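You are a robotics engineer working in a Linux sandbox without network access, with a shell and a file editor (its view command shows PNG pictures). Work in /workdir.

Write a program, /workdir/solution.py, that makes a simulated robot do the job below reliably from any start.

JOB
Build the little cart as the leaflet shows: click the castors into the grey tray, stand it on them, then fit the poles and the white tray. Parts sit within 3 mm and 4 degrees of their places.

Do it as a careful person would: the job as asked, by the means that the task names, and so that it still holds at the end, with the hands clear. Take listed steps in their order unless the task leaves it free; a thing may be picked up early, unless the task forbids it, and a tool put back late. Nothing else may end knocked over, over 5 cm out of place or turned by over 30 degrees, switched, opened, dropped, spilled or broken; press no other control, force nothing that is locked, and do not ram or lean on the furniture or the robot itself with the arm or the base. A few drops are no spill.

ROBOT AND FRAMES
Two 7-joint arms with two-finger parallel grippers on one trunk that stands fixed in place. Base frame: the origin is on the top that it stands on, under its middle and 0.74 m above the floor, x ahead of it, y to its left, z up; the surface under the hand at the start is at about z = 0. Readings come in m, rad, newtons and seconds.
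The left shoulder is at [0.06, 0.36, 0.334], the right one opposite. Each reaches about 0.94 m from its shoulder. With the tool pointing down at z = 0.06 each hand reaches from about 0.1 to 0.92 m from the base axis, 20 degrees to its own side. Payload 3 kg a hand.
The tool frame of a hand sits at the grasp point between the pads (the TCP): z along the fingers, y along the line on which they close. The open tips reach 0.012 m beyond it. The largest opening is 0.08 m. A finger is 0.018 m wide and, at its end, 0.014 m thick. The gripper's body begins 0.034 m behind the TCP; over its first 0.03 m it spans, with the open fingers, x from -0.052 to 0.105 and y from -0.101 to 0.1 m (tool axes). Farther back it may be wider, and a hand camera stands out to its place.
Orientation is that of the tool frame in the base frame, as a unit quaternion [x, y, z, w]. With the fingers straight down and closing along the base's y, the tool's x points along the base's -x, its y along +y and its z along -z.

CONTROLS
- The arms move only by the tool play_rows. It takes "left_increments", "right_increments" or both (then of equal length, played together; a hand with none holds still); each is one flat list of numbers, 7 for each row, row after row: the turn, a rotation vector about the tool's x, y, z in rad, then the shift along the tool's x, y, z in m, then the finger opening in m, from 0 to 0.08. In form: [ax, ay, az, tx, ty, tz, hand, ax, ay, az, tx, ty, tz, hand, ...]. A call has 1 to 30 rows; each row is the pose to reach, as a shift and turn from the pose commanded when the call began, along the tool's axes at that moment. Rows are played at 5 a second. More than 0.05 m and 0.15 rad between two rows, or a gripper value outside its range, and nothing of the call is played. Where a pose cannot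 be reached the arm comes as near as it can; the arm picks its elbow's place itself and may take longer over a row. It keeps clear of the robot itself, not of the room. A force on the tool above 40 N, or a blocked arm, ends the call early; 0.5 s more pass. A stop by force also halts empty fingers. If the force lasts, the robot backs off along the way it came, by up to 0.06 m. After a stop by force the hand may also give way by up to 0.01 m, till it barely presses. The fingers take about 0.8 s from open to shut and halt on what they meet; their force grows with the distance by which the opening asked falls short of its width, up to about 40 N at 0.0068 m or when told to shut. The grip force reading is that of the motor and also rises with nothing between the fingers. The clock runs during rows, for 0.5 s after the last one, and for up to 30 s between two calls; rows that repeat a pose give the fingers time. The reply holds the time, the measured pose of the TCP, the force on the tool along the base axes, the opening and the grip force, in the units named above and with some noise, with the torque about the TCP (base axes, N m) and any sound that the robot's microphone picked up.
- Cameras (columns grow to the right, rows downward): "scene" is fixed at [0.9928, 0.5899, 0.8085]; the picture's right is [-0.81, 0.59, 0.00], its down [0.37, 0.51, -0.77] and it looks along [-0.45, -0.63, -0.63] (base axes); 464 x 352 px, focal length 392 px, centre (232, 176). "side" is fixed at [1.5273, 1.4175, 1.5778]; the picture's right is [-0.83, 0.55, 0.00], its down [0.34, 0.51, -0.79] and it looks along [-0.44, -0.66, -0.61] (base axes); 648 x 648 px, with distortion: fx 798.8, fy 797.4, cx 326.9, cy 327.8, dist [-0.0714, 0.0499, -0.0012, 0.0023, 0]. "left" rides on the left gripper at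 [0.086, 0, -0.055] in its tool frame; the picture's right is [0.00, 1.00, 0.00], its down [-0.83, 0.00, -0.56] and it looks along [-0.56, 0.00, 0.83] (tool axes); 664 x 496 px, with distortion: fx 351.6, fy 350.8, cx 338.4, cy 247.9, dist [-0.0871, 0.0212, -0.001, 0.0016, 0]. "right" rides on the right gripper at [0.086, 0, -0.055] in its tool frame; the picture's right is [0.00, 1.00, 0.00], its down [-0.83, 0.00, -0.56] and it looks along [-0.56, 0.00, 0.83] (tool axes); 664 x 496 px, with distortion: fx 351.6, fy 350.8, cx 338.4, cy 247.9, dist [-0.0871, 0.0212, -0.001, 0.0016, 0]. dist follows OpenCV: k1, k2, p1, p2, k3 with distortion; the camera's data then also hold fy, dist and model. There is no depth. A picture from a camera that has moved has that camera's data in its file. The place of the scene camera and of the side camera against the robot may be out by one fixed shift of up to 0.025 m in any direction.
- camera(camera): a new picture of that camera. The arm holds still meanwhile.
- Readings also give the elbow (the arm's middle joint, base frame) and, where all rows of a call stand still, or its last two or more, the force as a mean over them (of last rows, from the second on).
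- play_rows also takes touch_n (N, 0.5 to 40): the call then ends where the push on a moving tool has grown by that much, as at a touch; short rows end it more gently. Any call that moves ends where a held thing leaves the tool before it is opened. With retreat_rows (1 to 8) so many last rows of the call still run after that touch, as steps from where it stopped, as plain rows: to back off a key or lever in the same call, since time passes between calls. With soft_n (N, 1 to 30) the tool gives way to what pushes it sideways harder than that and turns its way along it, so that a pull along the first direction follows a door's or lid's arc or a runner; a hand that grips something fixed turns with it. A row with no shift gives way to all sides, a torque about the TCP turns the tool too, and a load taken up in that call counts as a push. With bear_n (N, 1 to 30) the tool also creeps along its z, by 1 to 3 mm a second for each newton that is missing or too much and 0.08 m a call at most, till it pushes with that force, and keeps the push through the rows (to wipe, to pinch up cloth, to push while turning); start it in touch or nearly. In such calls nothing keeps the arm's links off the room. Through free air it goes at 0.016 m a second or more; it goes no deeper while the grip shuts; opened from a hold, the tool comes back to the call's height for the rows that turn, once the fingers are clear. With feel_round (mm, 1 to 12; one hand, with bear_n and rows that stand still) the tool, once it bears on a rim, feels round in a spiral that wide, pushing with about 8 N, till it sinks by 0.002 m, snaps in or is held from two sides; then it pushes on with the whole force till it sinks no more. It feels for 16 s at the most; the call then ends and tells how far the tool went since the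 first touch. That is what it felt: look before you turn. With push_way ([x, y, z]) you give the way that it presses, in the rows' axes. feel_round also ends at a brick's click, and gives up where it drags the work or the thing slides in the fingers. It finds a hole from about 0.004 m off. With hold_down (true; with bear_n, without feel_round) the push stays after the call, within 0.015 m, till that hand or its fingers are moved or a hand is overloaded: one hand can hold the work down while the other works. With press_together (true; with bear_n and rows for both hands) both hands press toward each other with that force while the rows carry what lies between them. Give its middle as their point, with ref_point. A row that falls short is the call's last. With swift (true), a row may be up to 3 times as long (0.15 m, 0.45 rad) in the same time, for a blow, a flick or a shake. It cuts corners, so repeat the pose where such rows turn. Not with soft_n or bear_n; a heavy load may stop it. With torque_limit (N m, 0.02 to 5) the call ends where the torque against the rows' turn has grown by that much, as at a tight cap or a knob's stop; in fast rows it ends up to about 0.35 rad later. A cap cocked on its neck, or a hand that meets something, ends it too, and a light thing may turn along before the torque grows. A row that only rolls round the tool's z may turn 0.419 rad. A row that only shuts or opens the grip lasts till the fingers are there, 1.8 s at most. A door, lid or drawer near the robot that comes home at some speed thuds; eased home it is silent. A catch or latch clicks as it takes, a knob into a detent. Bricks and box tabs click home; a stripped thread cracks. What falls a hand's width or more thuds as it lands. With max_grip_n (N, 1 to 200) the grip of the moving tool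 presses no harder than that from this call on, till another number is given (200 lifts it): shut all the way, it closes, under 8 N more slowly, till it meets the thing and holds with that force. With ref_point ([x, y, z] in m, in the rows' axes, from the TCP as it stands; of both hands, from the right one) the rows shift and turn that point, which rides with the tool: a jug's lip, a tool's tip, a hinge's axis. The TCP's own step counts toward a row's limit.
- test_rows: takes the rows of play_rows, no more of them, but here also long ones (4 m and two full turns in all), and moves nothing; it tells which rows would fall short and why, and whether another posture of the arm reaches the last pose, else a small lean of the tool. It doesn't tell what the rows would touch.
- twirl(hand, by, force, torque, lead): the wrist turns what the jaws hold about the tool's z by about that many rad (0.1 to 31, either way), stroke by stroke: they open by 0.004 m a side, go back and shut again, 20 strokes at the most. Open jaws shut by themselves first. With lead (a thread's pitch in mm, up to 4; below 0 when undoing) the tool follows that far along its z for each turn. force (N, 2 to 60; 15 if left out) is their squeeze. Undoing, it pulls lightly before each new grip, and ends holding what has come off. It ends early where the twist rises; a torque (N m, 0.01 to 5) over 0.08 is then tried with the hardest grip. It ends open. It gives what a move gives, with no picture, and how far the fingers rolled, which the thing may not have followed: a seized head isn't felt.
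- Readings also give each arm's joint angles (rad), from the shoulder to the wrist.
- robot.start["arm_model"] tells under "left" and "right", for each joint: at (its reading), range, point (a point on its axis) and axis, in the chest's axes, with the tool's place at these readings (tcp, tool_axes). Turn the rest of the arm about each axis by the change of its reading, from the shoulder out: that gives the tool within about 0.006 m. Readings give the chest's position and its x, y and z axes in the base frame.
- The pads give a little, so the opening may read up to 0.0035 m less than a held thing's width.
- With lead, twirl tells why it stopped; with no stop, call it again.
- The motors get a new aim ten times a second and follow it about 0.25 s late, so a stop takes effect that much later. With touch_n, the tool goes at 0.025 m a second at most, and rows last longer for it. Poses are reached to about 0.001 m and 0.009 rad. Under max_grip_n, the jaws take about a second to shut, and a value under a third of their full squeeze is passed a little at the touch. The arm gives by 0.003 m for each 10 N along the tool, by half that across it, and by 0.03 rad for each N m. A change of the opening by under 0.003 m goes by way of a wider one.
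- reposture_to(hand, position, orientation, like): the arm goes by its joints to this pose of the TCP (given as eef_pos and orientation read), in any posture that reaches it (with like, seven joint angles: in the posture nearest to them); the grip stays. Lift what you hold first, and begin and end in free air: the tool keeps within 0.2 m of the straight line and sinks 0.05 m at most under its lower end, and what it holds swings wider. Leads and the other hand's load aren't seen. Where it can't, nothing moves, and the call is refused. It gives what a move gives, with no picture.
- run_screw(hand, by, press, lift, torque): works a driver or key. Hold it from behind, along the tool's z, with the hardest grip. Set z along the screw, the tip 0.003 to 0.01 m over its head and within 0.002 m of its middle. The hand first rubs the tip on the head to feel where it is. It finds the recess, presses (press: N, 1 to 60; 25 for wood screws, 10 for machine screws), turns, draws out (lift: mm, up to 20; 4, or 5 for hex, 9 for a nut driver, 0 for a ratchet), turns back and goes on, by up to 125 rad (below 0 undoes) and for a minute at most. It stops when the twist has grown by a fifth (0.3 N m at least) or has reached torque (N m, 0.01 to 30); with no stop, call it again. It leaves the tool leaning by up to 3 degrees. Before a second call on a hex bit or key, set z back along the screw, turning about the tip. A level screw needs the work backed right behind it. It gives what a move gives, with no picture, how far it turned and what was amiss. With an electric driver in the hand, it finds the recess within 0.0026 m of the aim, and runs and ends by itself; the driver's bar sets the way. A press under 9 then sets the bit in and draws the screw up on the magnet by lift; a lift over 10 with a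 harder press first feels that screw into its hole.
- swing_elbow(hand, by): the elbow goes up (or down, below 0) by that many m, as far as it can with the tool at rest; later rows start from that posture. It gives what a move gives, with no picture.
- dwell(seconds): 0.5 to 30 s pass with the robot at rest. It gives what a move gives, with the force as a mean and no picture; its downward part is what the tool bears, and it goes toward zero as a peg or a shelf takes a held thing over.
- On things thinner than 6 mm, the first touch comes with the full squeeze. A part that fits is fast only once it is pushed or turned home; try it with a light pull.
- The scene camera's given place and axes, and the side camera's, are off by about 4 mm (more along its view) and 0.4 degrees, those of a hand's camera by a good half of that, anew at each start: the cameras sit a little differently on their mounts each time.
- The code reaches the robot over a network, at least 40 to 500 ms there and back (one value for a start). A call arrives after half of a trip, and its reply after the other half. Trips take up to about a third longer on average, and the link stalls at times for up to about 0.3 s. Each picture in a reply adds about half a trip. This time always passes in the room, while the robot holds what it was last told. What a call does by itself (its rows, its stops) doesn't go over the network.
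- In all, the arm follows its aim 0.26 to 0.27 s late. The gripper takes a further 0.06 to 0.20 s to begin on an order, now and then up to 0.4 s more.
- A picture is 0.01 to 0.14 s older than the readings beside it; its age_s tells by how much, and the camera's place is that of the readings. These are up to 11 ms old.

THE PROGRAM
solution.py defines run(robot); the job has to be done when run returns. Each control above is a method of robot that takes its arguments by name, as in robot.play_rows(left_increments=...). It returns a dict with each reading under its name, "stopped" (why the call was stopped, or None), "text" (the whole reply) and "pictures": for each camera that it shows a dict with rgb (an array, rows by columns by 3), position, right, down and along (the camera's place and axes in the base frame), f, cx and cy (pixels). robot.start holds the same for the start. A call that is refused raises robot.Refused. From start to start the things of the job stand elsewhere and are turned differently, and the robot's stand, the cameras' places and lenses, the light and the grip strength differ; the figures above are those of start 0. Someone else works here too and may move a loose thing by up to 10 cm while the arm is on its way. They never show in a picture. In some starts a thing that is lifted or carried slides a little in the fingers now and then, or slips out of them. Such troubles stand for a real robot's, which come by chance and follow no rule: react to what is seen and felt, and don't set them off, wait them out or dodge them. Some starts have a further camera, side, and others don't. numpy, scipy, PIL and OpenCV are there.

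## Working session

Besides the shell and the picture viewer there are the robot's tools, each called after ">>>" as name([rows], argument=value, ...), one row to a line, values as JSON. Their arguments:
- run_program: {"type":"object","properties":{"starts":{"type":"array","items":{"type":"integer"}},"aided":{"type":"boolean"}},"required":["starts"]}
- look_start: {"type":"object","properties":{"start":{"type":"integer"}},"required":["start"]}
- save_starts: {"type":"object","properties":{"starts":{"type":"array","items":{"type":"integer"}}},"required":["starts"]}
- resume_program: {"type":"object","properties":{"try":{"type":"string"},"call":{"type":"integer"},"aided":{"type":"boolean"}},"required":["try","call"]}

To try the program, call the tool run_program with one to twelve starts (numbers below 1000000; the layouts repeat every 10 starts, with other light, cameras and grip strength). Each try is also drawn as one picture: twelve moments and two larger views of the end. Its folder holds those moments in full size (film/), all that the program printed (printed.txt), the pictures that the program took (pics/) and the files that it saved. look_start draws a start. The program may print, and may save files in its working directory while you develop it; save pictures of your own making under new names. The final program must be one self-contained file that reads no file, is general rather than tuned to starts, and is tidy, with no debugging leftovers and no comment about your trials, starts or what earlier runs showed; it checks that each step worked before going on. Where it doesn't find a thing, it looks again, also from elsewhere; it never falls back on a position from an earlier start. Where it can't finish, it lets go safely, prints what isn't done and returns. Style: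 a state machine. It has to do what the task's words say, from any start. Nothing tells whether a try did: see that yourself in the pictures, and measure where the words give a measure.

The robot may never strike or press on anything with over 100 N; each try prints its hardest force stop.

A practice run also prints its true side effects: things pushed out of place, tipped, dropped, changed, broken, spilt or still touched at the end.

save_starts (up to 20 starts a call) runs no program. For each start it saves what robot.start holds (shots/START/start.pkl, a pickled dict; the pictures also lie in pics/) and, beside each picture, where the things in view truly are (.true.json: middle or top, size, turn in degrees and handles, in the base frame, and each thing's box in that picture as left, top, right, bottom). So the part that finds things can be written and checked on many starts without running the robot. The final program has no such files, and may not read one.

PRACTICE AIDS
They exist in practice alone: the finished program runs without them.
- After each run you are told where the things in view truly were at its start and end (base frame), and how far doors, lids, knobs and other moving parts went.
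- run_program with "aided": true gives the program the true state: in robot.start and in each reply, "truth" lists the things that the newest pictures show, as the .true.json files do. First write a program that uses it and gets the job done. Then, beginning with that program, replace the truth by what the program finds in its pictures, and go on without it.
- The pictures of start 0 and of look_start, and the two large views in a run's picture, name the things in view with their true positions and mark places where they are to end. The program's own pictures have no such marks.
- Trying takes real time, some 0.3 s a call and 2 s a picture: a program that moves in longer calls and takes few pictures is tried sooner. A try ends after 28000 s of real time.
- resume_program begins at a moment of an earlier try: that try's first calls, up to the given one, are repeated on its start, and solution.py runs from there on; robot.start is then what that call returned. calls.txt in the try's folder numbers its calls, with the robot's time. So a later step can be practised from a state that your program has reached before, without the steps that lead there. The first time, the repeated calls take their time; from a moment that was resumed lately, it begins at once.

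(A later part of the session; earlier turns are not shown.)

```bash
cd /workdir && sed -n 395,580p src/h_job.py
```

```text
    def hand_over(self):
        """Turn a tray on edge by its rib, and take it from its open side with the other hand."""
        tray, giver = self.part, self.use(self.part.holder)
        giver.travel(hover(self.choose_seat(), self.grasp), self.scene.obstacles())
        self.check_grip()
        plan = self.planner(giver, tray).successor().choose(tray.frame, tiers=1)
        if not (plan and self.take(giver.other, tray, plan.grasp)):
            raise Trouble(f"the {giver.other.side} hand has no way to the {tray.kind}")
        self.seat, giver.load = plan.seat, []
        giver.grip(0.04)
        giver.move(giver.aim @ pose(-0.08 * Z), 0.02)
        return self.decide

    def place(self):
        """Bring the part in hand over its seat, look, and lower it until it is home.

        The other hand's camera is called in for a tray, for a hand that leans far, and after a miss.
        """
        scene, part, arm = self.scene, self.part, self.use(self.part.holder)
        self.check_grip()
        seat = self.choose_seat()
        goal = seat_frame(seat) @ self.grasp.frame
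        arm.travel(hover(seat, self.grasp), scene.obstacles(), [goal])
        self.check_grip()
        if seat.carrier is None:
            self.cart_placed |= part is scene.grey and not self.parking
            return self.lay_down
        pictures = [] if part is scene.white else [arm.look()]
        if part is scene.white or self.misses or tilt(arm.aim) > 40:
            pictures += self.side_views(arm.other, seat_frame(seat)[:3, 3] - 0.04 * Z)
        self.misses += 1
        self.check_hold(pictures)
        if not scene.confirm(seat.carrier, pictures):
            raise Trouble(f"the {seat.carrier.kind} is not where it was")
        distance, angle = gap_between(goal, seat_frame(seat) @ self.grasp.frame)
        if distance < 0.012 and angle < 8 and self.insert(seat):
            return self.decide
        if self.misses % 3 == 0:
            self.snags += 1
            raise Trouble(f"the {part.kind} does not go home")
        return self.place

    def insert(self, seat):
        """Lower the part into its seat, feeling round if it lands on a rim.  Lets go and tells so if it is home."""
        part, arm = self.part, self.part.holder
        goal = seat_frame(seat) @ self.grasp.frame
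        arm.move(hover(seat, self.grasp), 0.01)
        arm.feel(shifted(goal, (seat.depth + 0.005) * Z), 3)
        print("  miss", np.round((arm.tool - goal)[:3, 3] * 1000, 1))  # dev
        arm.heard_click = False
        arm.feel(shifted(goal, -0.003 * Z), seat.force, 0.002)
        print("  high", round((arm.tool - goal)[2, 3] * 1000, 1), arm.heard_click, arm.read("wrist_force"))  # dev
        on_rim = not arm.heard_click and 0.004 < (arm.tool - goal)[2, 3] < seat.depth + 0.004
        if on_rim and part is not self.scene.white:
            arm.feel_round(seat.force)
            print("  felt", np.round((arm.tool - goal)[:3, 3] * 1000, 1), arm.heard_click)  # dev
        self.check_grip()
        must_click = part.kind == "castor" and seat.carrier is self.scene.grey
        home = arm.heard_click if must_click else (arm.tool - goal)[2, 3] < 0.004
        if home:
            self.let_go(seat_frame(seat), seat.carrier)
        else:
            arm.move(hover(seat, self.grasp), 0.008)
        return home

    def lay_down(self):
        """Lower the part in hand until something bears it, let go, and look how it lies."""
        part, arm = self.part, self.part.holder
        height = min(solid.bounds[0, 2] for solid in self.scene.whole(part))
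        arm.feel(shifted(arm.aim, -(height + 0.012) * Z), 6 if part in self.scene.trays else 3, 0.003)
        print("  laid", part.centre, part.frame[:3, 2])  # dev
        on_seat = gap_between(part.frame, seat_frame(self.seat))[0] < 0.03
        self.let_go(seat_frame(self.seat) if on_seat else part.frame, None)
        self.laid.append(part.frame)
        return self.decide if part.kind == "castor" and not self.snags and self.identify(part) else self.survey

    def let_go(self, frame, carrier):
        """Open the hand that has the part, which is then at this pose, and draw it back."""
        arm = self.part.holder
        self.part.put(frame, carrier)
        self.part, arm.load = None, []
        arm.grip(self.grasp.opening)
        arm.move(withdrawn(arm.aim, LIFT), 0.02)

    # ---- ending

    def inspect(self):
        """See that the white tray is down on all four poles."""
        scene, white = self.scene, self.scene.white
        pictures = self.side_views(self.use(self.arms_for(white.centre)[0]), white.centre - 0.04 * Z)
        if not (scene.confirm(scene.grey, pictures) and scene.confirm(white, pictures, TILTED)):
            raise Trouble("the cart is not where it was")
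        print("  gaps", self.gaps() * 1000, white.local[:3, 3])  # dev
        self.built = self.gaps().max() < 0.0025
        return None if self.built else self.press_white_tray

    def gaps(self):
        """How far the white tray stands above its place at each corner."""
        return apply(self.scene.white.local, POSTS)[:, 2] - TOP_ABOVE_CART

    def press_white_tray(self):
        """Press on the corner that stands highest.  If that has not helped, the tray is fitted anew."""
        scene, white = self.scene, self.scene.white
        self.misses += 1
        if self.misses % 4 == 0:
            white.put(white.frame, None)
            return self.decide
        corner = apply(white.frame, POSTS)[self.gaps().argmax()]
        arm = self.use(self.arms_for(corner)[0])
        arm.grip(0.0)
        arm.travel(tool(corner + 0.03 * Z, yaw_of(arm.aim)), scene.obstacles())
        arm.feel(shifted(arm.aim, -0.045 * Z), 15)
        arm.shift(0.04 * Z)
        return self.inspect

    def recover(self):
        """Give up a part that has left the fingers, put down one that keeps giving trouble, and take stock anew."""
        scene, part = self.scene, self.part
        if part and part.holder.grip(0.0) < EMPTY:
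            part.holder.load, part.holder.opening, self.part = [], self.grasp.opening, None
            part.put(part.frame, None)
            scene.things.remove(part)
        scene.unknown, scene.disturbed, self.laid = [], self.calibrated, []
        self.snags += 1
        if self.part:
            return self.set_down if self.snags > 1 or not self.holds() else self.survey
        only_castors_loose = scene.count("pole") == 4 and all(tray in scene.things for tray in scene.trays)
        height = 0.09 if only_castors_loose else 0.25
        for arm in (self.left, self.right):
            arm.rise(height + 0.1, scene.obstacles())
        scene.unknown = [anything_below(height)]
        return self.survey

    def set_down(self):
        """Put the part in hand where it can be taken anew: a pole in the board, or else on the open table."""
        scene, part, arm = self.scene, self.part, self.part.holder
        self.rest(arm.other)
        stances = [frame @ part.local for frame in spun(tool((0, 0, 0), yaw_of(arm.aim)), 45)]
        skin = apply(inverse(part.frame), skin_of(scene.whole(part), 0.01))
        seats = self.table_seats(part, [pose(-(skin @ s[2, :3]).min() * Z, s[:3, :3]) for s in stances], part.centre)
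        if part.kind == "pole":
            seats = self.pole_seats(scene.board, BOARD_POLE_SEATS, 0.03) + seats
        planner, tried = self.planner(arm, part), []
        for seat in seats:
            place = seat_frame(seat)
            if tuple(place[:3, 3].round(2)) in tried or np.isinf(planner.strain(self.grasp, place)):
                continue
            if arm.try_travel(hover(seat, self.grasp), scene.obstacles(), [place @ self.grasp.frame]):
                self.seat = seat
                if seat.carrier is None:
                    break
                if self.insert(seat):
                    return self.survey
                tried.append(tuple(place[:3, 3].round(2)))
        return self.lay_down

    def finish(self):
        """Leave the hands empty and clear of the work, and tell how far the job has got."""
        scene = self.scene
        scene.unknown = []
        for step in (self.set_down, self.lay_down, lambda: self.let_go(self.part.frame, None)):
            if self.part:
                self.attempt(step)
        self.attempt(lambda: self.rest(self.use(self.right)))
        steps = {"clicking in the castors": len(scene.on(scene.grey, "castor")) == 4,
                 "standing the grey tray on its castors": scene.cart_stands,
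                 "fitting the poles": scene.poles_fitted,
                 "fitting the white tray": self.built}
        undone = ", ".join(step for step, done in steps.items() if not done)
        print("The cart is built." if self.built else f"Not done: {undone}.")

    @staticmethod
    def attempt(step):
        try:
            step()
        except Trouble as trouble:
            print(f"finish: {trouble}")


def run(robot):
    Job(robot).run()
```

```bash
cd /workdir && cat src/f_scene.py
```

```text
# ------------------------------------------------------------------------------- scene

SURE = 0.5
HALF_TURN = pose(rotation=turn(Z, 180))
BELLY_UP = pose(rotation=turn(X, 180))
CART_HEIGHT = 0.089
TOP_ABOVE_CART = POLE_LENGTH - SOCKET_DEPTH - WHITE_SOCKET_DEPTH + WHITE_TRAY.height
TRAY_HALF = (0.140, 0.095)
TABLE = box((-1000, 2000), (-2000, 2000), (-1000, 0))
PEDESTALS = [rod((50, y, 0), (50, y, 200), 105) for y in (-360, 360)]
STRAY = Model([rod((0, 0, -21), (0, 0, 32), 36)], [ring((0, 0, 0), Z, 20)])
ANY_POLE = Model([rod((0, 0, -90), (0, 0, 90), 24)], [ring((0, 0, 0), Z, 8)])


class Thing:
    """A thing of the job.  It may ride on a carrier: another thing, or an arm."""

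    def __init__(self, kind, model, frame=np.eye(4), carrier=None):
        self.kind, self.model = kind, model
        self.put(frame, carrier)

    def put(self, frame, carrier):
        self.carrier = carrier
        self.local = inverse(self.base) @ frame

    @property
    def base(self):
        if self.carrier is None:
            return np.eye(4)
        return self.carrier.tool if isinstance(self.carrier, Arm) else self.carrier.frame

    @property
    def frame(self):
        return self.base @ self.local

    @property
    def centre(self):
        return self.frame[:3, 3]

    @property
    def solids(self):
        return self.model.at(self.frame)

    @property
    def holder(self):
        """The arm that bears it, or None."""
        return self.carrier.holder if isinstance(self.carrier, Thing) else self.carrier


def anything_below(height):
    return box((0, 800), (-800, 600), (-1000, height / MM))


def glimpse_grey_tray(pictures):
    """The rough pose of the upturned grey tray, from cameras that are not calibrated yet."""
    height = GREY_TRAY.hull.moved(BELLY_UP).bounds[1, 2]
    frame, _ = search(GREY_TRAY, pictures, plasticlike, height, TRAY_HALF, [BELLY_UP], sigmas=UNCALIBRATED)
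    return pose(frame[:3, 3] * (1, 1, 0), turn(Z, heading(frame[:3, 0]))) @ BELLY_UP


def wall_at(y):
    return box((-1000, 2000), (-2000, y / MM - 5), (0, 2000))


def leaflet_wedge(foot, width):
    """The leaflet as a slab that leans back from the middle of its front edge."""
    return Solid(foot @ pose(rotation=turn(Y, -24)) @ pose([-0.1, 0, 0.15]), [0.1, width / 2 + 0.01, 0.15])


def leaflet_from(patch):
    """The leaflet's wedge from the longest straight stretch in the front of its patch."""
    front = np.array([(patch[patch[:, 1] == y, 0].max(), y, 0) for y in np.unique(patch[:, 1])])
    stretches = [(yaw, local[np.abs(local[:, 0] - x) < 0.003]) for yaw in range(-30, 31)
                 for local in [front @ turn(Z, yaw)] for x in local[::3, 0]]
    yaw, edge = max(stretches, key=lambda stretch: len(stretch[1]))
    sideways = (patch @ turn(Z, yaw))[:, 1]
    middle = [edge[:, 0].mean() + 0.004, (sideways.min() + sideways.max()) / 2, 0]
    return leaflet_wedge(pose(rotation=turn(Z, yaw)) @ pose(middle), max(np.ptp(sideways), 0.42))


class Scene:
    """What is known of the table and of the things on it."""

    def __init__(self):
        self.grey = Thing("grey tray", GREY_TRAY, pose(rotation=turn(Z, 90)) @ BELLY_UP)
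        self.white = Thing("white tray", WHITE_TRAY)
        self.board = Thing("board", BOARD)
        self.things, self.unknown = [], [anything_below(0.2)]
        self.table = np.zeros(CELLS.shape[:2], np.uint8)
        self.wall = wall_at(-0.68)
        self.leaflet = leaflet_wedge(pose([0.33, -0.03, 0]), 0.6)
        self.leaflet_seen = self.disturbed = False

    def on(self, carrier, kind=None):
        return [thing for thing in self.things if thing.carrier is carrier and kind in (None, thing.kind)]

    def count(self, kind):
        return sum(thing.kind == kind for thing in self.things)

    def whole(self, thing):
        """The solids of a thing and of all that rides on it."""
        return thing.solids + [solid for rider in self.on(thing) for solid in self.whole(rider)]

    def riding(self, thing):
        """The solids that are carried along with a thing in a hand."""
        return [solid for rider in self.on(thing) if rider.holder for solid in rider.solids]

    def screens(self, *left_out):
        return [solid for thing in self.things if not thing.holder and thing not in left_out for solid in thing.solids]

    def with_riders(self, *things):
        return [*things] + [rider for thing in things for rider in self.on(thing)]

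    def obstacles(self, *left_out):
        """All that a hand may meet, but for some things and what rides on them."""
        return [TABLE, self.wall, self.leaflet] + PEDESTALS + self.unknown + self.screens(*self.with_riders(*left_out))

    @property
    def trays(self):
        return self.grey, self.white

    @property
    def cart_stands(self):
        """Whether the grey tray stands level on its castors."""
        grey = self.grey
        return not grey.holder and angle_between(grey.frame[:3, 2], Z) < 2 and abs(grey.centre[2] - CART_HEIGHT) < 0.005

    @property
    def poles_fitted(self):
        return len(self.on(self.grey, "pole")) == 4

    def confirm(self, thing, pictures, sigmas=FLAT, spreads=(0.004, 0.012), pivot=None):
        """Fit a thing near its known pose and keep the result, if the pictures bear it out."""
        screens = self.screens(thing) + self.riding(thing)
        best, share = thing.frame, 0.0
        for spread in spreads:
            frame, share_now = fit(thing.model, thing.frame, pictures, sigmas, spread, screens, pivot)
            if share_now > share:
                best, share = frame, share_now
            if share > 0.7:
                break
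        if share > SURE:
            thing.put(best, thing.carrier)
        return share > SURE

    def confirm_standing(self, part, pictures):
        """The same for a part that stands in a hole, where it may lean.  One good picture will do."""
        foot = part.frame @ pose(-0.075 * (part.kind == "pole") * np.sign(part.frame[2, 2]) * Z)
        choices = [pictures] + [[picture] for picture in pictures] * (len(pictures) > 1)
        return any(self.confirm(part, chosen, IN_A_HOLE, (0.003, 0.008), foot) for chosen in choices)

    def in_view(self, thing, pictures):
        points = apply(thing.frame, thing.model.edges[:, :3])
        return np.mean(np.any([picture.shows(points) for picture in pictures], axis=0)) > 0.6

    def stays(self, thing, pictures):
        """Whether nothing speaks against a tray or the board being where it was."""
        return thing in self.things and bool(
            thing.holder or not self.in_view(thing, pictures) or self.confirm(thing, pictures))

    def update(self, pictures):
        """Take stock from pictures of the table.  What is in a hand, in the cart or out of view is kept."""
        self.things = [thing for thing in self.things if thing in (self.board, self.grey, self.white)
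                       or thing.holder or thing.carrier is self.grey or not self.in_view(thing, pictures)]
        self.table |= table_top(pictures)
        self.wall = wall_at(CELLS[self.table > 0][:, 1].min())
        self.find_board(pictures)
        self.find_trays(pictures)
        if not any(tray.holder for tray in self.trays):
            self.find_the_rest(pictures)
        self.unknown = []

    def enter(self, thing, frame, share, pictures):
        """Enter a tray or the board that a search has found, if the pictures bear it out."""
        if thing is not self.board and frame[:3, 0] @ thing.frame[:3, 0] < 0:
            frame = frame @ HALF_TURN
        self.things = [other for other in self.things if other is not thing]
        thing.put(frame, None)
        if not self.confirm(thing, pictures) and share < 0.62:
            raise Trouble(f"the {thing.kind} is not found")
        self.things.append(thing)

    def find_board(self, pictures):
        """Find the board, and the parts that stand in its holes."""
        board = self.board
        if not self.stays(board, pictures):
            self.enter(board, *search(BOARD, pictures, woodlike, 0.009, (0.155, 0.095), (pose(), HALF_TURN)), pictures)
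        kinds = (("pole", POLE, BOARD_POLE_SEATS), ("castor", CASTOR, BOARD_CASTOR_SEATS))
        parts = [Thing(kind, model, board.frame @ seat, board)
                 for kind, model, seats in kinds for seat in self.free_seats(board, seats)]
        parts = [part for part in parts if self.in_view(part, pictures)
                 and covered(pictures, np.array([[*part.centre[:2], z] for z in np.linspace(0.048, 0.064, 5)]))]
        self.things += parts
        for part in parts:
            if not self.confirm_standing(part, pictures):
                self.things.remove(part)
                if part.kind == "pole":
                    self.things.append(Thing("unknown", ANY_POLE, part.frame, board))

    def find_trays(self, pictures):
        """Find the trays that have moved, a lost one first.  Once the poles are in, the white one may be on them."""
        grey, white = self.trays
        if white.carrier is grey:
            white.put(white.frame, None)
        for tray in sorted((white, grey) if self.poles_fitted else (grey, white), key=lambda tray: tray in self.things):
            if self.stays(tray, pictures):
                continue
            if tray is grey and not white.holder and white.centre[2] > TOP_ABOVE_CART and self.poles_fitted:
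                grey.put(pose([*white.centre[:2], CART_HEIGHT], turn(Z, heading(grey.frame[:3, 0]) + wrapped(
                    heading(white.frame[:3, 0]) - heading(grey.frame[:3, 0]), 180))), None)
            else:
                self.enter(tray, *self.search_tray(tray, pictures), pictures)
        above = apply(inverse(grey.frame) @ white.frame, POSTS) - TOP_ABOVE_CART * Z
        if not white.holder and np.abs(np.abs(above) - np.abs(POSTS)).max() < 0.012:
            white.put(white.frame, grey)

    def search_tray(self, tray, pictures):
        """The pose of a tray and its support: level on the table or the poles, or after a mishap anyhow."""
        if tray is self.grey:
            stances = [BELLY_UP] + [pose(CART_HEIGHT * Z)] * (len(self.on(tray, "castor")) == 4)
        else:
            stances = [pose(WHITE_TRAY.height * Z)] + [pose((CART_HEIGHT + TOP_ABOVE_CART) * Z)] * self.poles_fitted
        others = [other for other in self.trays if other is not tray and other in self.things and not other.holder]
        frame, share = best_of(search(tray.model, pictures, plasticlike, tray.model.hull.moved(stance).bounds[1, 2],
                                      TRAY_HALF, [stance], [other.centre for other in others]) for stance in stances)
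        if not self.disturbed:
            return frame, share
        wheels = [HOOD.moved(castor.local) for castor in self.on(tray, "castor")]
        screens = self.screens(self.board, tray, *self.on(tray)) + [self.leaflet] + PEDESTALS
        level = fit(tray.model, frame, pictures, FLAT, 0.004, screens + [wheel.moved(frame) for wheel in wheels])
        print("level", level[0][:3, 3], level[0][:3, 2], level[1])  # dev
        if level[1] > 0.78:
            return level
        floors = self.board.solids + [other.model.hull.moved(other.frame) for other in others]
        leaning = locate_tray(tray.model, wheels, pictures, self.table, screens, floors)
        print("leaning", leaning[0][:3, 3], leaning[0][:3, 2], leaning[1])  # dev
        return leaning if leaning[1] > level[1] + 0.05 else level

    def find_the_rest(self, pictures):
        """Enter the leaflet, and whatever lies loose on the table, the board or a tray."""
        def loose(*more_screens):
            return unexplained(pictures, self.table, heights(self.board.solids),
                               self.screens(self.board) + holes + PEDESTALS + list(more_screens))

        def is_leaflet(patch):
            return len(patch) * CELL ** 2 > 0.006 and patch[:, 0].mean() < 0.4

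        holes = [solid.moved(self.board.frame) for solid in BOARD_HOLE_MOUTHS]
        if not self.leaflet_seen or any(map(is_leaflet, loose(self.leaflet))):
            for patch in filter(is_leaflet, loose()):
                self.leaflet, self.leaflet_seen = leaflet_from(patch), True
        found = loose(self.leaflet)
        for tray in self.trays if self.count("castor") < 4 else ():
            found += odd_patches(pictures, tray.solids[0], self.screens(*self.trays, self.board))
        for patch in sorted(found, key=len, reverse=True):
            known = [thing.centre for thing in self.things if thing.kind in ("stray", "castor")]
            if all(np.linalg.norm(patch.mean(0) - centre) > 0.04 for centre in known):
                self.things.append(Thing("stray", STRAY, pose(patch.mean(0))))

    def guess_pole(self, pictures):
        """The likeliest pose of a loose pole, or None if nothing in the pictures looks like one."""
        trays, poles = self.trays, [thing for thing in self.things if thing.kind == "pole"]
        rims = [solid for tray in trays for solid in tray.solids if solid.bounds[1, 2] > tray.solids[0].bounds[1, 2]]
        screens = rims + [pole.solids[0] for pole in poles] + [self.leaflet] + PEDESTALS
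        solids = [solid for thing in (*trays, *poles, self.board) for solid in thing.solids] + [TABLE]
        frame, likeness = locate_pole(pictures, self.table, screens, [tray.solids[0] for tray in trays], solids)
        print("pole guess", frame[:3, 3], frame[:3, 2], likeness)  # dev
        return frame if likeness > 0.35 * len(pictures) else None

    def enter_pole(self, guess, pictures):
        """Enter a loose pole, if the pictures show one about there.  It takes the place of what was not known."""
        vague = [thing for thing in self.things if thing.kind in ("stray", "unknown")]
        frame, share = best_of(fit(POLE, guess @ pose(slide * Z), pictures, FREE, 0.004, self.screens(*vague))
                               for slide in np.arange(-0.03, 0.031, 0.01))
        print("pole fit", frame[:3, 3], frame[:3, 2], share)  # dev
        if share > SURE:
            sunk = POLE_RADIUS - clearance(self.screens(*vague) + [TABLE], apply(frame, POLE_SPINE))
            centre = frame[:3, 3] + np.clip(sunk, 0, 0.003) * Z
            pole = Thing("pole", POLE, pose(centre, axes(frame[:3, 2], Z + 0.01 * X)))
            skin = skin_of(pole.solids, 0.01)
            self.things = [pole] + [t for t in self.things if t not in vague or clearance(t.solids, skin) > 0.01]
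        return share > SURE

    def free_seats(self, carrier, frames):
        taken = [thing.local[:3, 3] for thing in self.on(carrier)]
        return [frame for frame in frames if all(np.linalg.norm(frame[:3, 3] - other) > 0.03 for other in taken)]

    def belly_seats(self, castor, stances):
        """Poses in which a castor has room between the ribs of the upturned grey tray, which keep it from rolling."""
        grey = self.grey
        if angle_between(grey.frame[:3, 2], -Z) > 3:
            return []
        around = self.screens(castor, grey) + grey.solids[1:]
        frames = [grey.frame @ pose([x, 0, -0.028]) @ BELLY_UP @ shifted(stance, -0.008 * stance[1, 2] * Y)
                  for x in (0, -0.055, 0.055) for stance in stances if abs(stance[1, 1]) < 0.1]
        return [frame for frame in frames if clearance(around, skin_of(CASTOR.at(frame), 0.008)) > 0.005]

    def run_off(self, centre, axle, solids):
        """The risk that a thing rolls off the table once it is set going, unless one of the solids stops it."""
        ways = np.array([turn(Z, yaw) @ np.cross(axle, Z) for yaw in (-20, 0, 20, 160, 180, 200)])
        distances = np.arange(0.01, 0.6, 0.01)
        runs = distances[-1] * under(centre + distances[:, None, None] * ways, self.table).mean(0)
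        return np.mean(np.exp(-runs / 0.25) * ~hidden(solids, centre, centre + (runs[:, None] + 0.03) * ways))

    def table_seats(self, part, stances, near, step, count=12):
        """Poses in which a part has room on the table, with their costs.

        They are best near a point, away from the table's edge and the shoulders, and where the part can't roll far.
        """
        walled = CELLS[..., 1] < self.wall.bounds[1, 1] + 0.03
        inland = cv2.distanceTransform(self.table | walled, cv2.DIST_L2, 3) * CELL
        spots = np.insert(CELLS[::step, ::step].reshape(-1, 2), 2, 0.0, 1)
        costs = (5 * np.linalg.norm(spots[:, :2] - near[:2], axis=1) + 25 * (0.18 - under(spots, inland)).clip(0)
                 + sum(40 * (0.27 - pedestal.distance(spots)).clip(0) for pedestal in PEDESTALS))
        around = [solid for solid in self.obstacles(part) if solid is not TABLE]
        skin = apply(inverse(part.frame), skin_of(self.whole(part), 0.014))
        radius = max(np.sort(np.ptp(skin, axis=0))[1] / 2, 0.05)
        room = np.min([solid.distance(spots + 0.005 * Z) for solid in around] + [under(spots, inland) - 0.01], axis=0)
        axle, found = {"castor": Y, "pole": Z}.get(part.kind), []
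        for k in np.flatnonzero(room > radius)[np.argsort(costs[room > radius])]:
            for frame in (shifted(stance, spots[k]) for stance in stances):
                points = apply(frame, skin)
                margin = min(clearance(around, points, 0.04), under(points, inland).min())
                if margin > 0.012:
                    risk = 0.0 if axle is None else self.run_off(frame[:3, 3], frame[:3, :3] @ axle, around)
                    found.append((frame, costs[k] + 30 * (0.04 - margin) + 20 * risk))
            if len(found) >= count * len(stances):
                break
        return sorted(found, key=lambda seat: seat[1])
```

```bash
cd /workdir && cat t7.py; echo ------; cat t74.py; echo ------; cat t77.py; echo -----; cat devrun.py; cat go.sh final.sh; ls runs | tail -30
```

```text
from off import *
import sys, devrun
sys.modules['cart']=cart
def state(path):
    name,job=pickle.load(open('runs/'+path,'rb')); devrun.relink(cart,job); sc=job.scene; [job.__dict__.setdefault(k,[]) for k in ("failed_picks","hemmed_in","parking")]; job.__dict__.setdefault("cart_placed",False); job.__dict__.setdefault("parts_fitted",0); sc.__dict__.setdefault("disturbed",False)
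    for t in sc.things+[sc.grey,sc.white,sc.board]:
        if not hasattr(t.model,'name'):
          for n in devrun.MODELS:
            m=getattr(cart,n,None)
            if m and m.edges.shape==t.model.edges.shape and np.allclose(m.edges,t.model.edges): t.model=m
    return job
def show(job,arm,part):
    t=time.time(); pl=job.planner(arm,part); t1=time.time(); plan=pl.choose(part.frame)
    print(arm.side,part.kind,part.centre,part.frame[:3,2],'time',round(t1-t,1),round(time.time()-t1,1),[len(x) for x in pl.tiers],len(pl.grasps))
    if plan:
        a,b=part.frame@plan.grasp.frame,seat_frame(plan.seat)@plan.grasp.frame
        print('   tilts',round(tilt(a)),round(tilt(b)),'yaws',round(yaw_of(a)),round(yaw_of(b)),plan.grasp[1:4],'seat',getattr(plan.seat.carrier,'kind',None),seat_frame(plan.seat)[:3,3],seat_frame(plan.seat)[:3,2])
    return plan
def pictures(run,call):
    """the job at a state, and all the pictures of the run with its lenses"""
    job=state(f'{run}/state{call}.pkl')
    pics,_=load(run,{'left':job.left.lens,'right':job.right.lens})
    return job,pics
def at(run,k,cal=None):
    """job at the last state before picture k, and that picture"""
    import re
    tr=open(f'runs/{run}/trace.txt').read()
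    call=[int(a) for a,b in re.findall(r'== \w+ call (\d+) pic (\d+)',tr) if int(b)<=k][-1]
    job=state(f'{run}/state{call}.pkl'); L=cal or {'left':job.left.lens,'right':job.right.lens}
    pics,_=load(run,L); p=pics[k]; arm=getattr(job,p.hand); p.load=[s.moved(p.tool) for s in arm.load]
    return job,p
------
from t7 import *
import re
for spec in sys.argv[1:]:
    run,*calls=spec.split(':')
    tr=open(f'runs/{run}/trace.txt').read(); S=re.findall(r'== (\w+) call (\d+) pic (\d+)',tr); allp=None
    for (n,c,k),(_,_,k2) in zip(S,S[1:]):
        if n!='place' or int(k2)==int(k) or (calls and c not in calls): continue
        job=state(f'{run}/state{c}.pkl')
        if allp is None: allp,_=load(run,{'left':job.left.lens,'right':job.right.lens})
        P=allp[int(k):int(k2)]; arm=job.part.holder; job.rig.reading=P[0].rd
        if P[0].hand==arm.side: arm.bias=arm.bias+P[0].tool[:3,3]-arm.tool[:3,3]
        for p in P:
            p.load=arm.placed(arm.load)
            if p.hand!=arm.side: p.robot=list(p.robot)+arm.solids
        print(run,c,job.part.kind,len(P)); job.misses+=1; t=time.time()
        try: job.check_hold(P)
        except Trouble as e: print(e)
        print('    time',round(time.time()-t,1))
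------
from sim import *
for run in sys.argv[1:]:
    tr=open(f'runs/{run}/trace.txt').read(); c=int(re.search(r'== calibrate_cameras call (\d+)',tr).group(1))
    job=state(f'{run}/state{c}.pkl'); g=job.scene.grey.centre*(1,1,0); real=job.scene; job.scene=Scene(); f=Fake(job); out=''
    for arm in (job.right,job.left):
        job.use(arm); n0=len(f.log)
        for offset,yaw,pitch in CALIBRATION_VIEWS:
            out+=str(int(arm.try_travel(camera_pose(g+np.array(offset)*(1,arm.sign,1),-arm.sign*yaw,pitch),job.scene.obstacles(),least_room=0.02)))
        out+=f' rows {len(f.log)-n0} swings {sum(l[1]=="swing" for l in f.log[n0:])} | '
    print(run,out)
-----
"""dev entry: runs cart.Job under the Spy, tracing states and fits into trace.txt"""
import sys; sys.path.insert(0,'/workdir')
from devrig import *
import os, importlib.util, shutil, traceback, re
def load_cart():
    shutil.copy('/workdir/cart_run.py','cart_used.py')
    spec=importlib.util.spec_from_file_location('cart','cart_used.py'); m=importlib.util.module_from_spec(spec); sys.modules['cart']=m; spec.loader.exec_module(m); return m
STATES='set_down lay_down survey calibrate_cameras fetch_castor fetch_grey_tray fetch_pole fetch_white_tray hand_over place inspect press_white_tray recover finish seek_pole make_room'.split()
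MODELS='GREY_TRAY WHITE_TRAY BOARD CASTOR POLE STRAY ANY_POLE'.split()
class Until(Exception): pass
def relink(cart,job):
    sc=job.scene; sc.grey.model,sc.white.model=cart.GREY_TRAY,cart.WHITE_TRAY
    for t in sc.things+[sc.grey,sc.white,sc.board]:
        for n in MODELS:
            m=getattr(cart,n,None)
            if m and getattr(t.model,'name',None)==n: t.model=m
def instrument(cart,spy,job):
    t0=time.time(); cart.Job.MOST_SETBACKS=int(open('/workdir/setbacks').read())
    for n in MODELS:
        if hasattr(cart,n): getattr(cart,n).name=n
    def wrap(name):
        f=getattr(cart.Job,name)
        def g(self):
            if name==spy.until: raise Until()
            spy.tag=name; print(f'== {name} call {spy.calls} pic {spy.n} t {spy.rd["t"]:.0f} real {time.time()-t0:.0f} cpu {time.process_time():.0f}',flush=True)
            rig=job.rig; r=rig.robot; rd=rig.reading; rig.robot=None; rig.reading={k:v for k,v in rd.items() if k!='pictures'}
            ov=job.overview; job.overview=ov if name=='calibrate_cameras' else []; pickle.dump((name,job),open(f"state{spy.calls}.pkl","wb")); job.overview=ov; rig.robot=r; rig.reading=rd
            return f(self)
        g.__name__=name; setattr(cart.Job,name,g)
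    for n in STATES:
        if hasattr(cart.Job,n): wrap(n)
    cf=cart.Scene.confirm; fit=cart.fit; last=[]
    def fit2(*a,**k):
        r=fit(*a,**k); last.append(round(r[1],2)); return r
    cart.fit=fit2
    def confirm(self,thing,pictures,*a,**k):
        last.clear(); b=thing.frame; r=cf(self,thing,pictures,*a,**k); d,ang=cart.gap_between(b,thing.frame)
        if spy.tag not in('survey','calibrate_cameras') or thing.kind not in('pole','castor'): print(f'    fit {thing.kind} pic{spy.n-1} {last} moved {d*1000:.1f} {ang:.1f} -> {desc(thing.frame)}')
        return r
    cart.Scene.confirm=confirm
    up=cart.Scene.update
    def update(self,pictures):
        up(self,pictures); print('    things',' '.join(f"{t.kind[:3]}@{getattr(t.carrier,'kind',getattr(t.carrier,'side','-'))[:2]}"+(f'{np.round(t.centre*1000)}' if t.carrier is None else '') for t in self.things))
    cart.Scene.update=update
    import json; drops=json.load(open('/workdir/drops')); rng=np.random.default_rng(int(abs(spy.start['right_eef_pos'][0]*1e4+spy.start['right_wrist_force'][0]*10))+drops.get('seed',0)); arun=cart.Arm.run; dropped=[]
    drops=drops.get(os.path.basename(os.getcwd()).split('start')[-1],drops.get('all',{})); spy.until=drops.get('until')
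    def run2(self,poses,**o):
        kind=job.part and job.part.kind
        if self.load and len(poses)>12 and spy.tag in('place','hand_over') and drops.get(kind) and job.part.holder is self and (share:=drops[kind].pop(0)):
            k=min(int(len(poses)*share),len(poses)); n=max(0,k-20); poses=poses+[poses[-1]]*4
            if n: arun(self,poses[:n],**o)
            w=self.width; call=job.rig.call
            def call2(control,**a):
                for key in a:
                    if 'increments' in key: r=np.array(a[key]).reshape(-1,7); r[k-n:,6]=min(0.08,w+0.016); a[key]=r.ravel().tolist()
                return call(control,**a)
            job.rig.call=call2; self.play(poses[n:k+4]); del job.rig.call
            self.grip(min(0.08,w+0.016))
            if 'tray' in kind: self.move(self.aim@cart.pose(-0.03*cart.Z))
            self.grip(0.0); print('  DROPPED',kind,self.tool[:3,3],self.width)
            raise cart.Trouble('dropped on purpose')
        return arun(self,poses,**o)
    cart.Arm.run=run2
    ins=cart.Job.insert
    def insert(self,seat):
        off=drops.get('offset')
        if off and (d:=off.pop(0)):
            a=rng.uniform(0,6.28); print('  OFFSET',d,a); self.grasp=self.grasp._replace(frame=cart.inverse(cart.seat_frame(seat))@cart.shifted(cart.seat_frame(seat)@self.grasp.frame,np.array([np.cos(a),np.sin(a),0])*d/1000))
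        return ins(self,seat)
    cart.Job.insert=insert
def traced(spy,f):
    out=sys.stdout; sys.stdout=open('trace.txt','w',buffering=1)
    try: f()
    except Until: print('finish: stopped on purpose')
    except Exception: traceback.print_exc(file=sys.stdout); print('CRASH')
    sys.stdout.close(); sys.stdout=out
    lines=open('trace.txt').read().split('\n')
    bad=[l[:90] for l in lines if re.match(r'^[a-z_]+: |The cart|Not done|CRASH|\w+Error',l)]
    print('; '.join(bad[:7]+bad[7:][-2:]), '| t',spy.rd['t'],'calls',spy.calls)
def run(robot):
    cart=load_cart(); spy=Spy(robot,False); job=cart.Job(spy); instrument(cart,spy,job); traced(spy,job.run)
def resume(robot,path,hook=None):
    cart=load_cart(); spy=Spy(robot,False); name,job=pickle.load(open(path,'rb')); job.rig.robot=spy; job.rig.call('dwell',seconds=0.5)
    spy.calls=int(re.findall(r'state(\d+)',path)[0])+1
    relink(cart,job); instrument(cart,spy,job)
    def go():
        n=(hook(cart,job) if hook else None) or name
        job.run(getattr(job,n))
    traced(spy,go)
# go.sh [statefile]: freeze the sources and write a dev solution.py
cd /workdir; sh build.sh; python -c "import cart" && cp cart.py cart_run.py
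if [ -n "$1" ]; then printf "import sys; sys.path.insert(0,'/workdir')\nimport devrun\ndef run(robot): devrun.resume(robot,'/workdir/runs/$1')\n" > solution.py
else printf "import sys; sys.path.insert(0,'/workdir')\nimport devrun\ndef run(robot): devrun.run(robot)\n" > solution.py; fi
cd /workdir; cat src/*.py | grep -v '# dev$' > final.tmp && python -c "import ast;ast.parse(open('final.tmp').read())" && mv final.tmp solution.py
036_start41
036_start42
037_start41
037_start51
038_start41
038_start43
038_start45
038_start49
039_start52
039_start53
039_start55
039_start56
040_start57
040_start58
040_start59
040_start60
040_start61
040_start64
041_start62
041_start63
041_start65
041_start66
041_start67
041_start68
041_start69
041_start70
041_start71
041_start73
041_start75
041_start77
```

```bash
cd /workdir && cat src/c_pictures.py
```

```text
# ---------------------------------------------------------------------------- pictures

# Tints are log(red / green) and log(blue / green), counted from white.
WOOD = np.array([0.21, -0.30])


class Lens:
    """What is learnt about one hand camera: how it sits on its mount, and its colours."""

    def __init__(self):
        self.correction = np.eye(4)
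        self.white = None
        self.table = None

    def learn_colours(self, pictures):
        """Take white from the open fingers, and the table's tint from the commonest one below."""
        shanks = [(0.0105, 0.0565 * side, -0.02) for side in (-1, 1)]
        self.white = np.median([p.read(p.colours, p.project(apply(p.tool, shanks))) for p in pictures], (0, 1))
        spots = np.array(list(itertools.product(np.arange(0.3, 0.7, 0.01), np.arange(-0.6, 0.5, 0.01), [0.0])))
        tints = np.vstack([p.read(p.tint, p.project(spots[p.shows(spots)])) for p in pictures])
        tints = tints[(np.linalg.norm(tints, axis=1) > 0.12) & (tints @ WOOD < 0.5 * WOOD @ WOOD)]
        if len(tints) < 100:
            raise Trouble("the table top does not show")
        self.table = np.median(tints, 0)


class Picture:
    """One picture of a hand camera, with the solids of the robot and of the hand's load that block its view."""

    def __init__(self, data, lens, tool_pose, robot=(), load=()):
        self.lens, self.tool, self.robot, self.load = lens, tool_pose, robot, load
        self.rgb = data["rgb"].astype(np.float32)
        left, _, right = np.linalg.svd(np.column_stack([data["right"], data["down"], data["along"]]))
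        self.given = pose(data["position"], left @ right)
        self.focal = np.array([data["f"], data.get("fy", data["f"])], float)
        self.centre = np.array([data["cx"], data["cy"]], float) - 0.5
        self.dist = np.array(data.get("dist", np.zeros(5)), float)
        self.size = np.array(self.rgb.shape[1::-1])
        self.smooth = cv2.GaussianBlur(self.rgb, (0, 0), 0.7)
        logs = np.log(self.smooth + 6)
        self.colours = np.dstack([logs[..., ::2] - logs[..., 1:2], logs.mean(-1)])

    @property
    def tint(self):
        return self.colours[..., :2] - self.lens.white[:2]

    def share_of(self, tint):
        """How far each pixel is on the way from white to this tint, from 0 to 1."""
        return np.clip(self.tint @ (tint / (tint @ tint)), 0, 1).astype(np.float32)

    @property
    def frame(self):
        return self.given @ self.lens.correction

    @property
    def eye(self):
        return self.frame[:3, 3]

    def pixels(self, local):
        """Where points given in the camera's own frame show."""
        depth = np.maximum(local[..., 2], 1e-3)
        x, y = np.clip(local[..., 0] / depth, -2, 2), np.clip(local[..., 1] / depth, -2, 2)
        k1, k2, p1, p2, k3 = self.dist
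        r2 = x * x + y * y
        radial = 1 + r2 * (k1 + r2 * (k2 + r2 * k3))
        bent = np.stack([x * radial + 2 * p1 * x * y + p2 * (r2 + 2 * x * x),
                         y * radial + p1 * (r2 + 2 * y * y) + 2 * p2 * x * y], -1)
        return np.where((local[..., 2] > 0.01)[..., None], bent * self.focal + self.centre, -1e3)

    def project(self, points):
        return self.pixels(apply(inverse(self.frame), points))

    def rays(self, pixels):
        """The directions in which these pixels look."""
        plain = ((pixels - self.centre) / self.focal).reshape(-1, 1, 2)
        plain = cv2.undistortPoints(plain, np.eye(3), self.dist).reshape(pixels.shape)
        return np.insert(plain, 2, 1.0, -1) @ self.frame[:3, :3].T

    def inside(self, pixels, margin=3):
        return ((pixels > margin) & (pixels < self.size - 1 - margin)).all(-1)

    def shows(self, points, screens=()):
        """Which points are in the picture and behind neither the robot, its load nor the given solids."""
        shown = self.inside(self.project(points))
        for solids, grown in ((self.robot, 2 * MM), (self.load, MM), (screens, -0.5 * MM)):
            shown[shown] = ~hidden(solids, self.eye, points[shown], grown)
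        return shown

    def of_the_load(self):
        """The same picture, for a look at what the hand holds."""
        twin = copy.copy(self)
        twin.load = ()
        return twin

    @staticmethod
    def read(image, pixels):
        flat = pixels.reshape(-1, 2).astype(np.float32)
        count = len(flat)
        flat = np.vstack([flat, np.zeros((256 - count % 256, 2), np.float32)]).reshape(-1, 256, 2)
        values = cv2.remap(image, flat, None, cv2.INTER_LINEAR, borderMode=cv2.BORDER_REPLICATE)
        return values.reshape(-1, *image.shape[2:])[:count].reshape(pixels.shape[:-1] + image.shape[2:])

    def step_across(self, pixels, normals, shades, reach):
        """Look along the normals for the step in colour that best matches each edge point.

        Returns how far out it lies, in pixels, and how strong it is.
        """
        far = np.ceil(2.5 * reach.max(initial=1.0)) + 1.5
        offsets = np.arange(-far, far + 0.1, 0.5)
        spots = pixels[:, None] + offsets[:, None] * normals[:, None]
        along = normals[:, None, ::-1] * (1, -1)
        colours = sum(self.read(self.smooth, spots + k * along) for k in (-1, 0, 1)) / 3
        change = colours[:, 2:] - colours[:, :-2]
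        level = colours.mean((1, 2))[:, None] + 25
        bright = change.mean(-1)
        tint = np.linalg.norm(change - bright[..., None], axis=-1)
        wanted = np.where(shades[:, None] * bright >= 0, np.abs(bright), 0)
        strength = np.hypot(wanted, 1.5 * tint) / level
        before, middle, after = strength[:, :-2], strength[:, 1:-1], strength[:, 2:]
        places = offsets[2:-2]
        merit = np.where((middle >= before) & (middle > after), np.sqrt(middle), 0)
        best = (merit * np.exp(-0.5 * (places / reach[:, None]) ** 2)).argmax(1)
        rows = np.arange(len(pixels))
        before, middle, after = before[rows, best], middle[rows, best], after[rows, best]
        fine = np.clip(0.25 * (before - after) / np.minimum(before - 2 * middle + after, -1e-6), -0.25, 0.25)
        return places[best] + fine, middle * (merit[rows, best] > 0)


class Sighting:
    """The edges of a model matched to one picture."""

    def __init__(self, picture, model, to_camera, within=0.0, screens=()):
        self.picture = picture
        edges = model.seen_from(inverse(to_camera)[:3, 3])
        edges = edges[picture.shows(apply(picture.frame @ to_camera, edges[:, :3]), screens)]
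        self.points = edges[:, :3]
        pixels = self.project(to_camera)
        tangents, outward = (picture.pixels(apply(to_camera, self.points + 0.1 * MM * edges[:, k:k + 3])) - pixels
                             for k in (3, 6))
        normals = unit(tangents)[:, ::-1] * (1, -1)
        self.normals = normals * np.where((normals * outward).sum(1) < 0, -1, 1)[:, None]
        scale = picture.focal[0] / apply(to_camera, self.points)[:, 2]
        self.reach, self.tolerance = np.clip(within * scale, 1.0, 20.0), np.maximum(0.45 * MM * scale, 1.0)
        self.lengths = np.minimum(np.linalg.norm(tangents, axis=1) / (0.1 * MM * scale), 1.0)
        self.offsets, self.strengths = picture.step_across(pixels, self.normals, edges[:, 9], self.reach)
        self.targets = (pixels * self.normals).sum(1) + self.offsets
        self.weights = self.lengths * np.clip(self.strengths / 0.05, 0, 1)

    def project(self, to_camera):
        return self.picture.pixels(apply(to_camera, self.points))

    def misses(self, to_camera):
        return (self.project(to_camera) * self.normals).sum(1) - self.targets

    def agreeing(self):
        return (np.abs(self.offsets) < self.tolerance) * np.clip(self.strengths / 0.03, 0, 1)


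def adjust(views, to_camera, sigmas, spread, screens=()):
    """Find the values that lay the models' edges on those of the pictures.

    views lists (picture, model); to_camera(values, k) is the model's pose in the camera of
    view k; sigmas is the scatter expected of each value, and spread how far an edge may lie
    from its place at first.  Returns the values and the sightings at them.
    """
    sigmas = np.array(sigmas, float)
    values = np.zeros(len(sigmas))
    nudges = np.eye(len(sigmas)) * 1e-5

    def sight(within):
        return [Sighting(picture, model, to_camera(values, k), within, screens)
                for k, (picture, model) in enumerate(views)]

    for within in [spread, *np.geomspace(spread, 0.0004, 2 + int(np.log(spread / 0.0004) / 0.5)), 0.0]:
        sightings = sight(within)

        def misses(at):
            return np.concatenate([s.misses(to_camera(at, k)) for k, s in enumerate(sightings)])

        miss = misses(values)
        slopes = np.column_stack([(misses(values + nudge) - miss) / 1e-5 for nudge in nudges])
        trust = np.concatenate([s.weights for s in sightings]) * 0.25
        reach = np.concatenate([s.reach for s in sightings])
        step = np.zeros(len(sigmas))
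        for _ in range(5):
            weights = trust / (1 + ((miss + slopes @ step) / (0.5 * reach)) ** 2) ** 2
            weighted = slopes.T * weights
            step = -np.linalg.solve(weighted @ slopes + np.diag(sigmas ** -2), weighted @ miss + values / sigmas ** 2)
        values = values + step
    return values, sight(0.0)


def support(sightings):
    """The share of the edges in view that lie on an edge of the picture."""
    return float(sum(s.lengths @ s.agreeing() for s in sightings) / max(sum(s.lengths.sum() for s in sightings), 32))


# How far a thing may lie from where it is expected: along three axes, then about them (rad).
FLAT = (0.02, 0.02, 0.001, 0.002, 0.002, 0.1)
UNCALIBRATED = (0.02, 0.02, 0.006, 0.008, 0.008, 0.1)
IN_A_HOLE = (0.002, 0.002, 0.001, 0.05, 0.05, 0.1)
NEAR = (0.003, 0.003, 0.003, 0.05, 0.05, 0.05)
IN_HAND = (0.004, 0.001, 0.004, 0.04, 0.08, 0.05)
ON_AXLE = (0.001, 0.001, 0.001, 0.02, 0.05, 0.02)
TILTED = (0.005, 0.005, 0.01, 0.08, 0.08, 0.05)
FREE = (0.02, 0.02, 0.02, 0.2, 0.2, 0.2)


def fit(model, guess, pictures, sigmas=FREE, spread=0.005, screens=(), pivot=None):
    """The pose near the guess at which the model matches the pictures, and its support.

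    The sigmas count in the frame of the pivot, which is the guess itself unless given.
    """
    pivot = guess if pivot is None else pivot
    starts, local = [inverse(picture.frame) @ pivot for picture in pictures], inverse(pivot) @ guess
    values, sightings = adjust([(picture, model) for picture in pictures], lambda v, k: starts[k] @ twist(v) @ local,
                               sigmas, spread, screens)
    return pivot @ twist(values) @ local, support(sightings)


def fit_in_hand(model, guess, pictures, spread, screens, hand):
    """The same for a thing in a hand, where the two arms may be a little off against each other.

    Also returns how far each picture's camera stands off its place, against the first one's.
    """
    def to_camera(values, k):
        return inverse(shifted(pictures[k].frame, foreign[k] * values[6:])) @ hand @ twist(values) @ local

    foreign, local = [picture.lens is not pictures[0].lens for picture in pictures], inverse(hand) @ guess
    values, sightings = adjust([(picture, model) for picture in pictures], to_camera,
                               IN_HAND + (0.002,) * 3, spread, screens)
    return hand @ twist(values) @ local, support(sightings), np.outer(foreign, values[6:])


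def turned_on_axle(frame, pictures, screens, margin):
    """A held castor's pose, turned about its axle if that matches better by a margin: the wheel alone does not tell."""
    views = [picture.of_the_load() for picture in pictures]
    fits = [fit(CASTOR, frame @ pose(rotation=turn(Y, angle)), views, ON_AXLE, 0.001, screens)
            for angle in range(-20, 21, 5)]
    turned, share = best_of(fits)
    return turned if share > fits[len(fits) // 2][1] + margin else frame


def best_of(fits):
    return max(fits, key=lambda found: found[1])


def calibrate(pictures, model, guess):
    """From views of one tray from several sides: the camera's seat on its mount and the tray's pose; their support."""
    def attempt(spread):
        values, sightings = adjust([(picture, model) for picture in pictures],
                                   lambda v, k: twist(v[:6]) @ starts[k] @ twist(v[6:]),
                                   (0.003,) * 3 + (0.005,) * 3 + FLAT, spread)
        return (inverse(twist(values[:6])), guess @ twist(values[6:])), support(sightings)

    starts = [inverse(picture.given) @ guess for picture in pictures]
    return best_of(map(attempt, (0.006, 0.011, 0.018)))
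```

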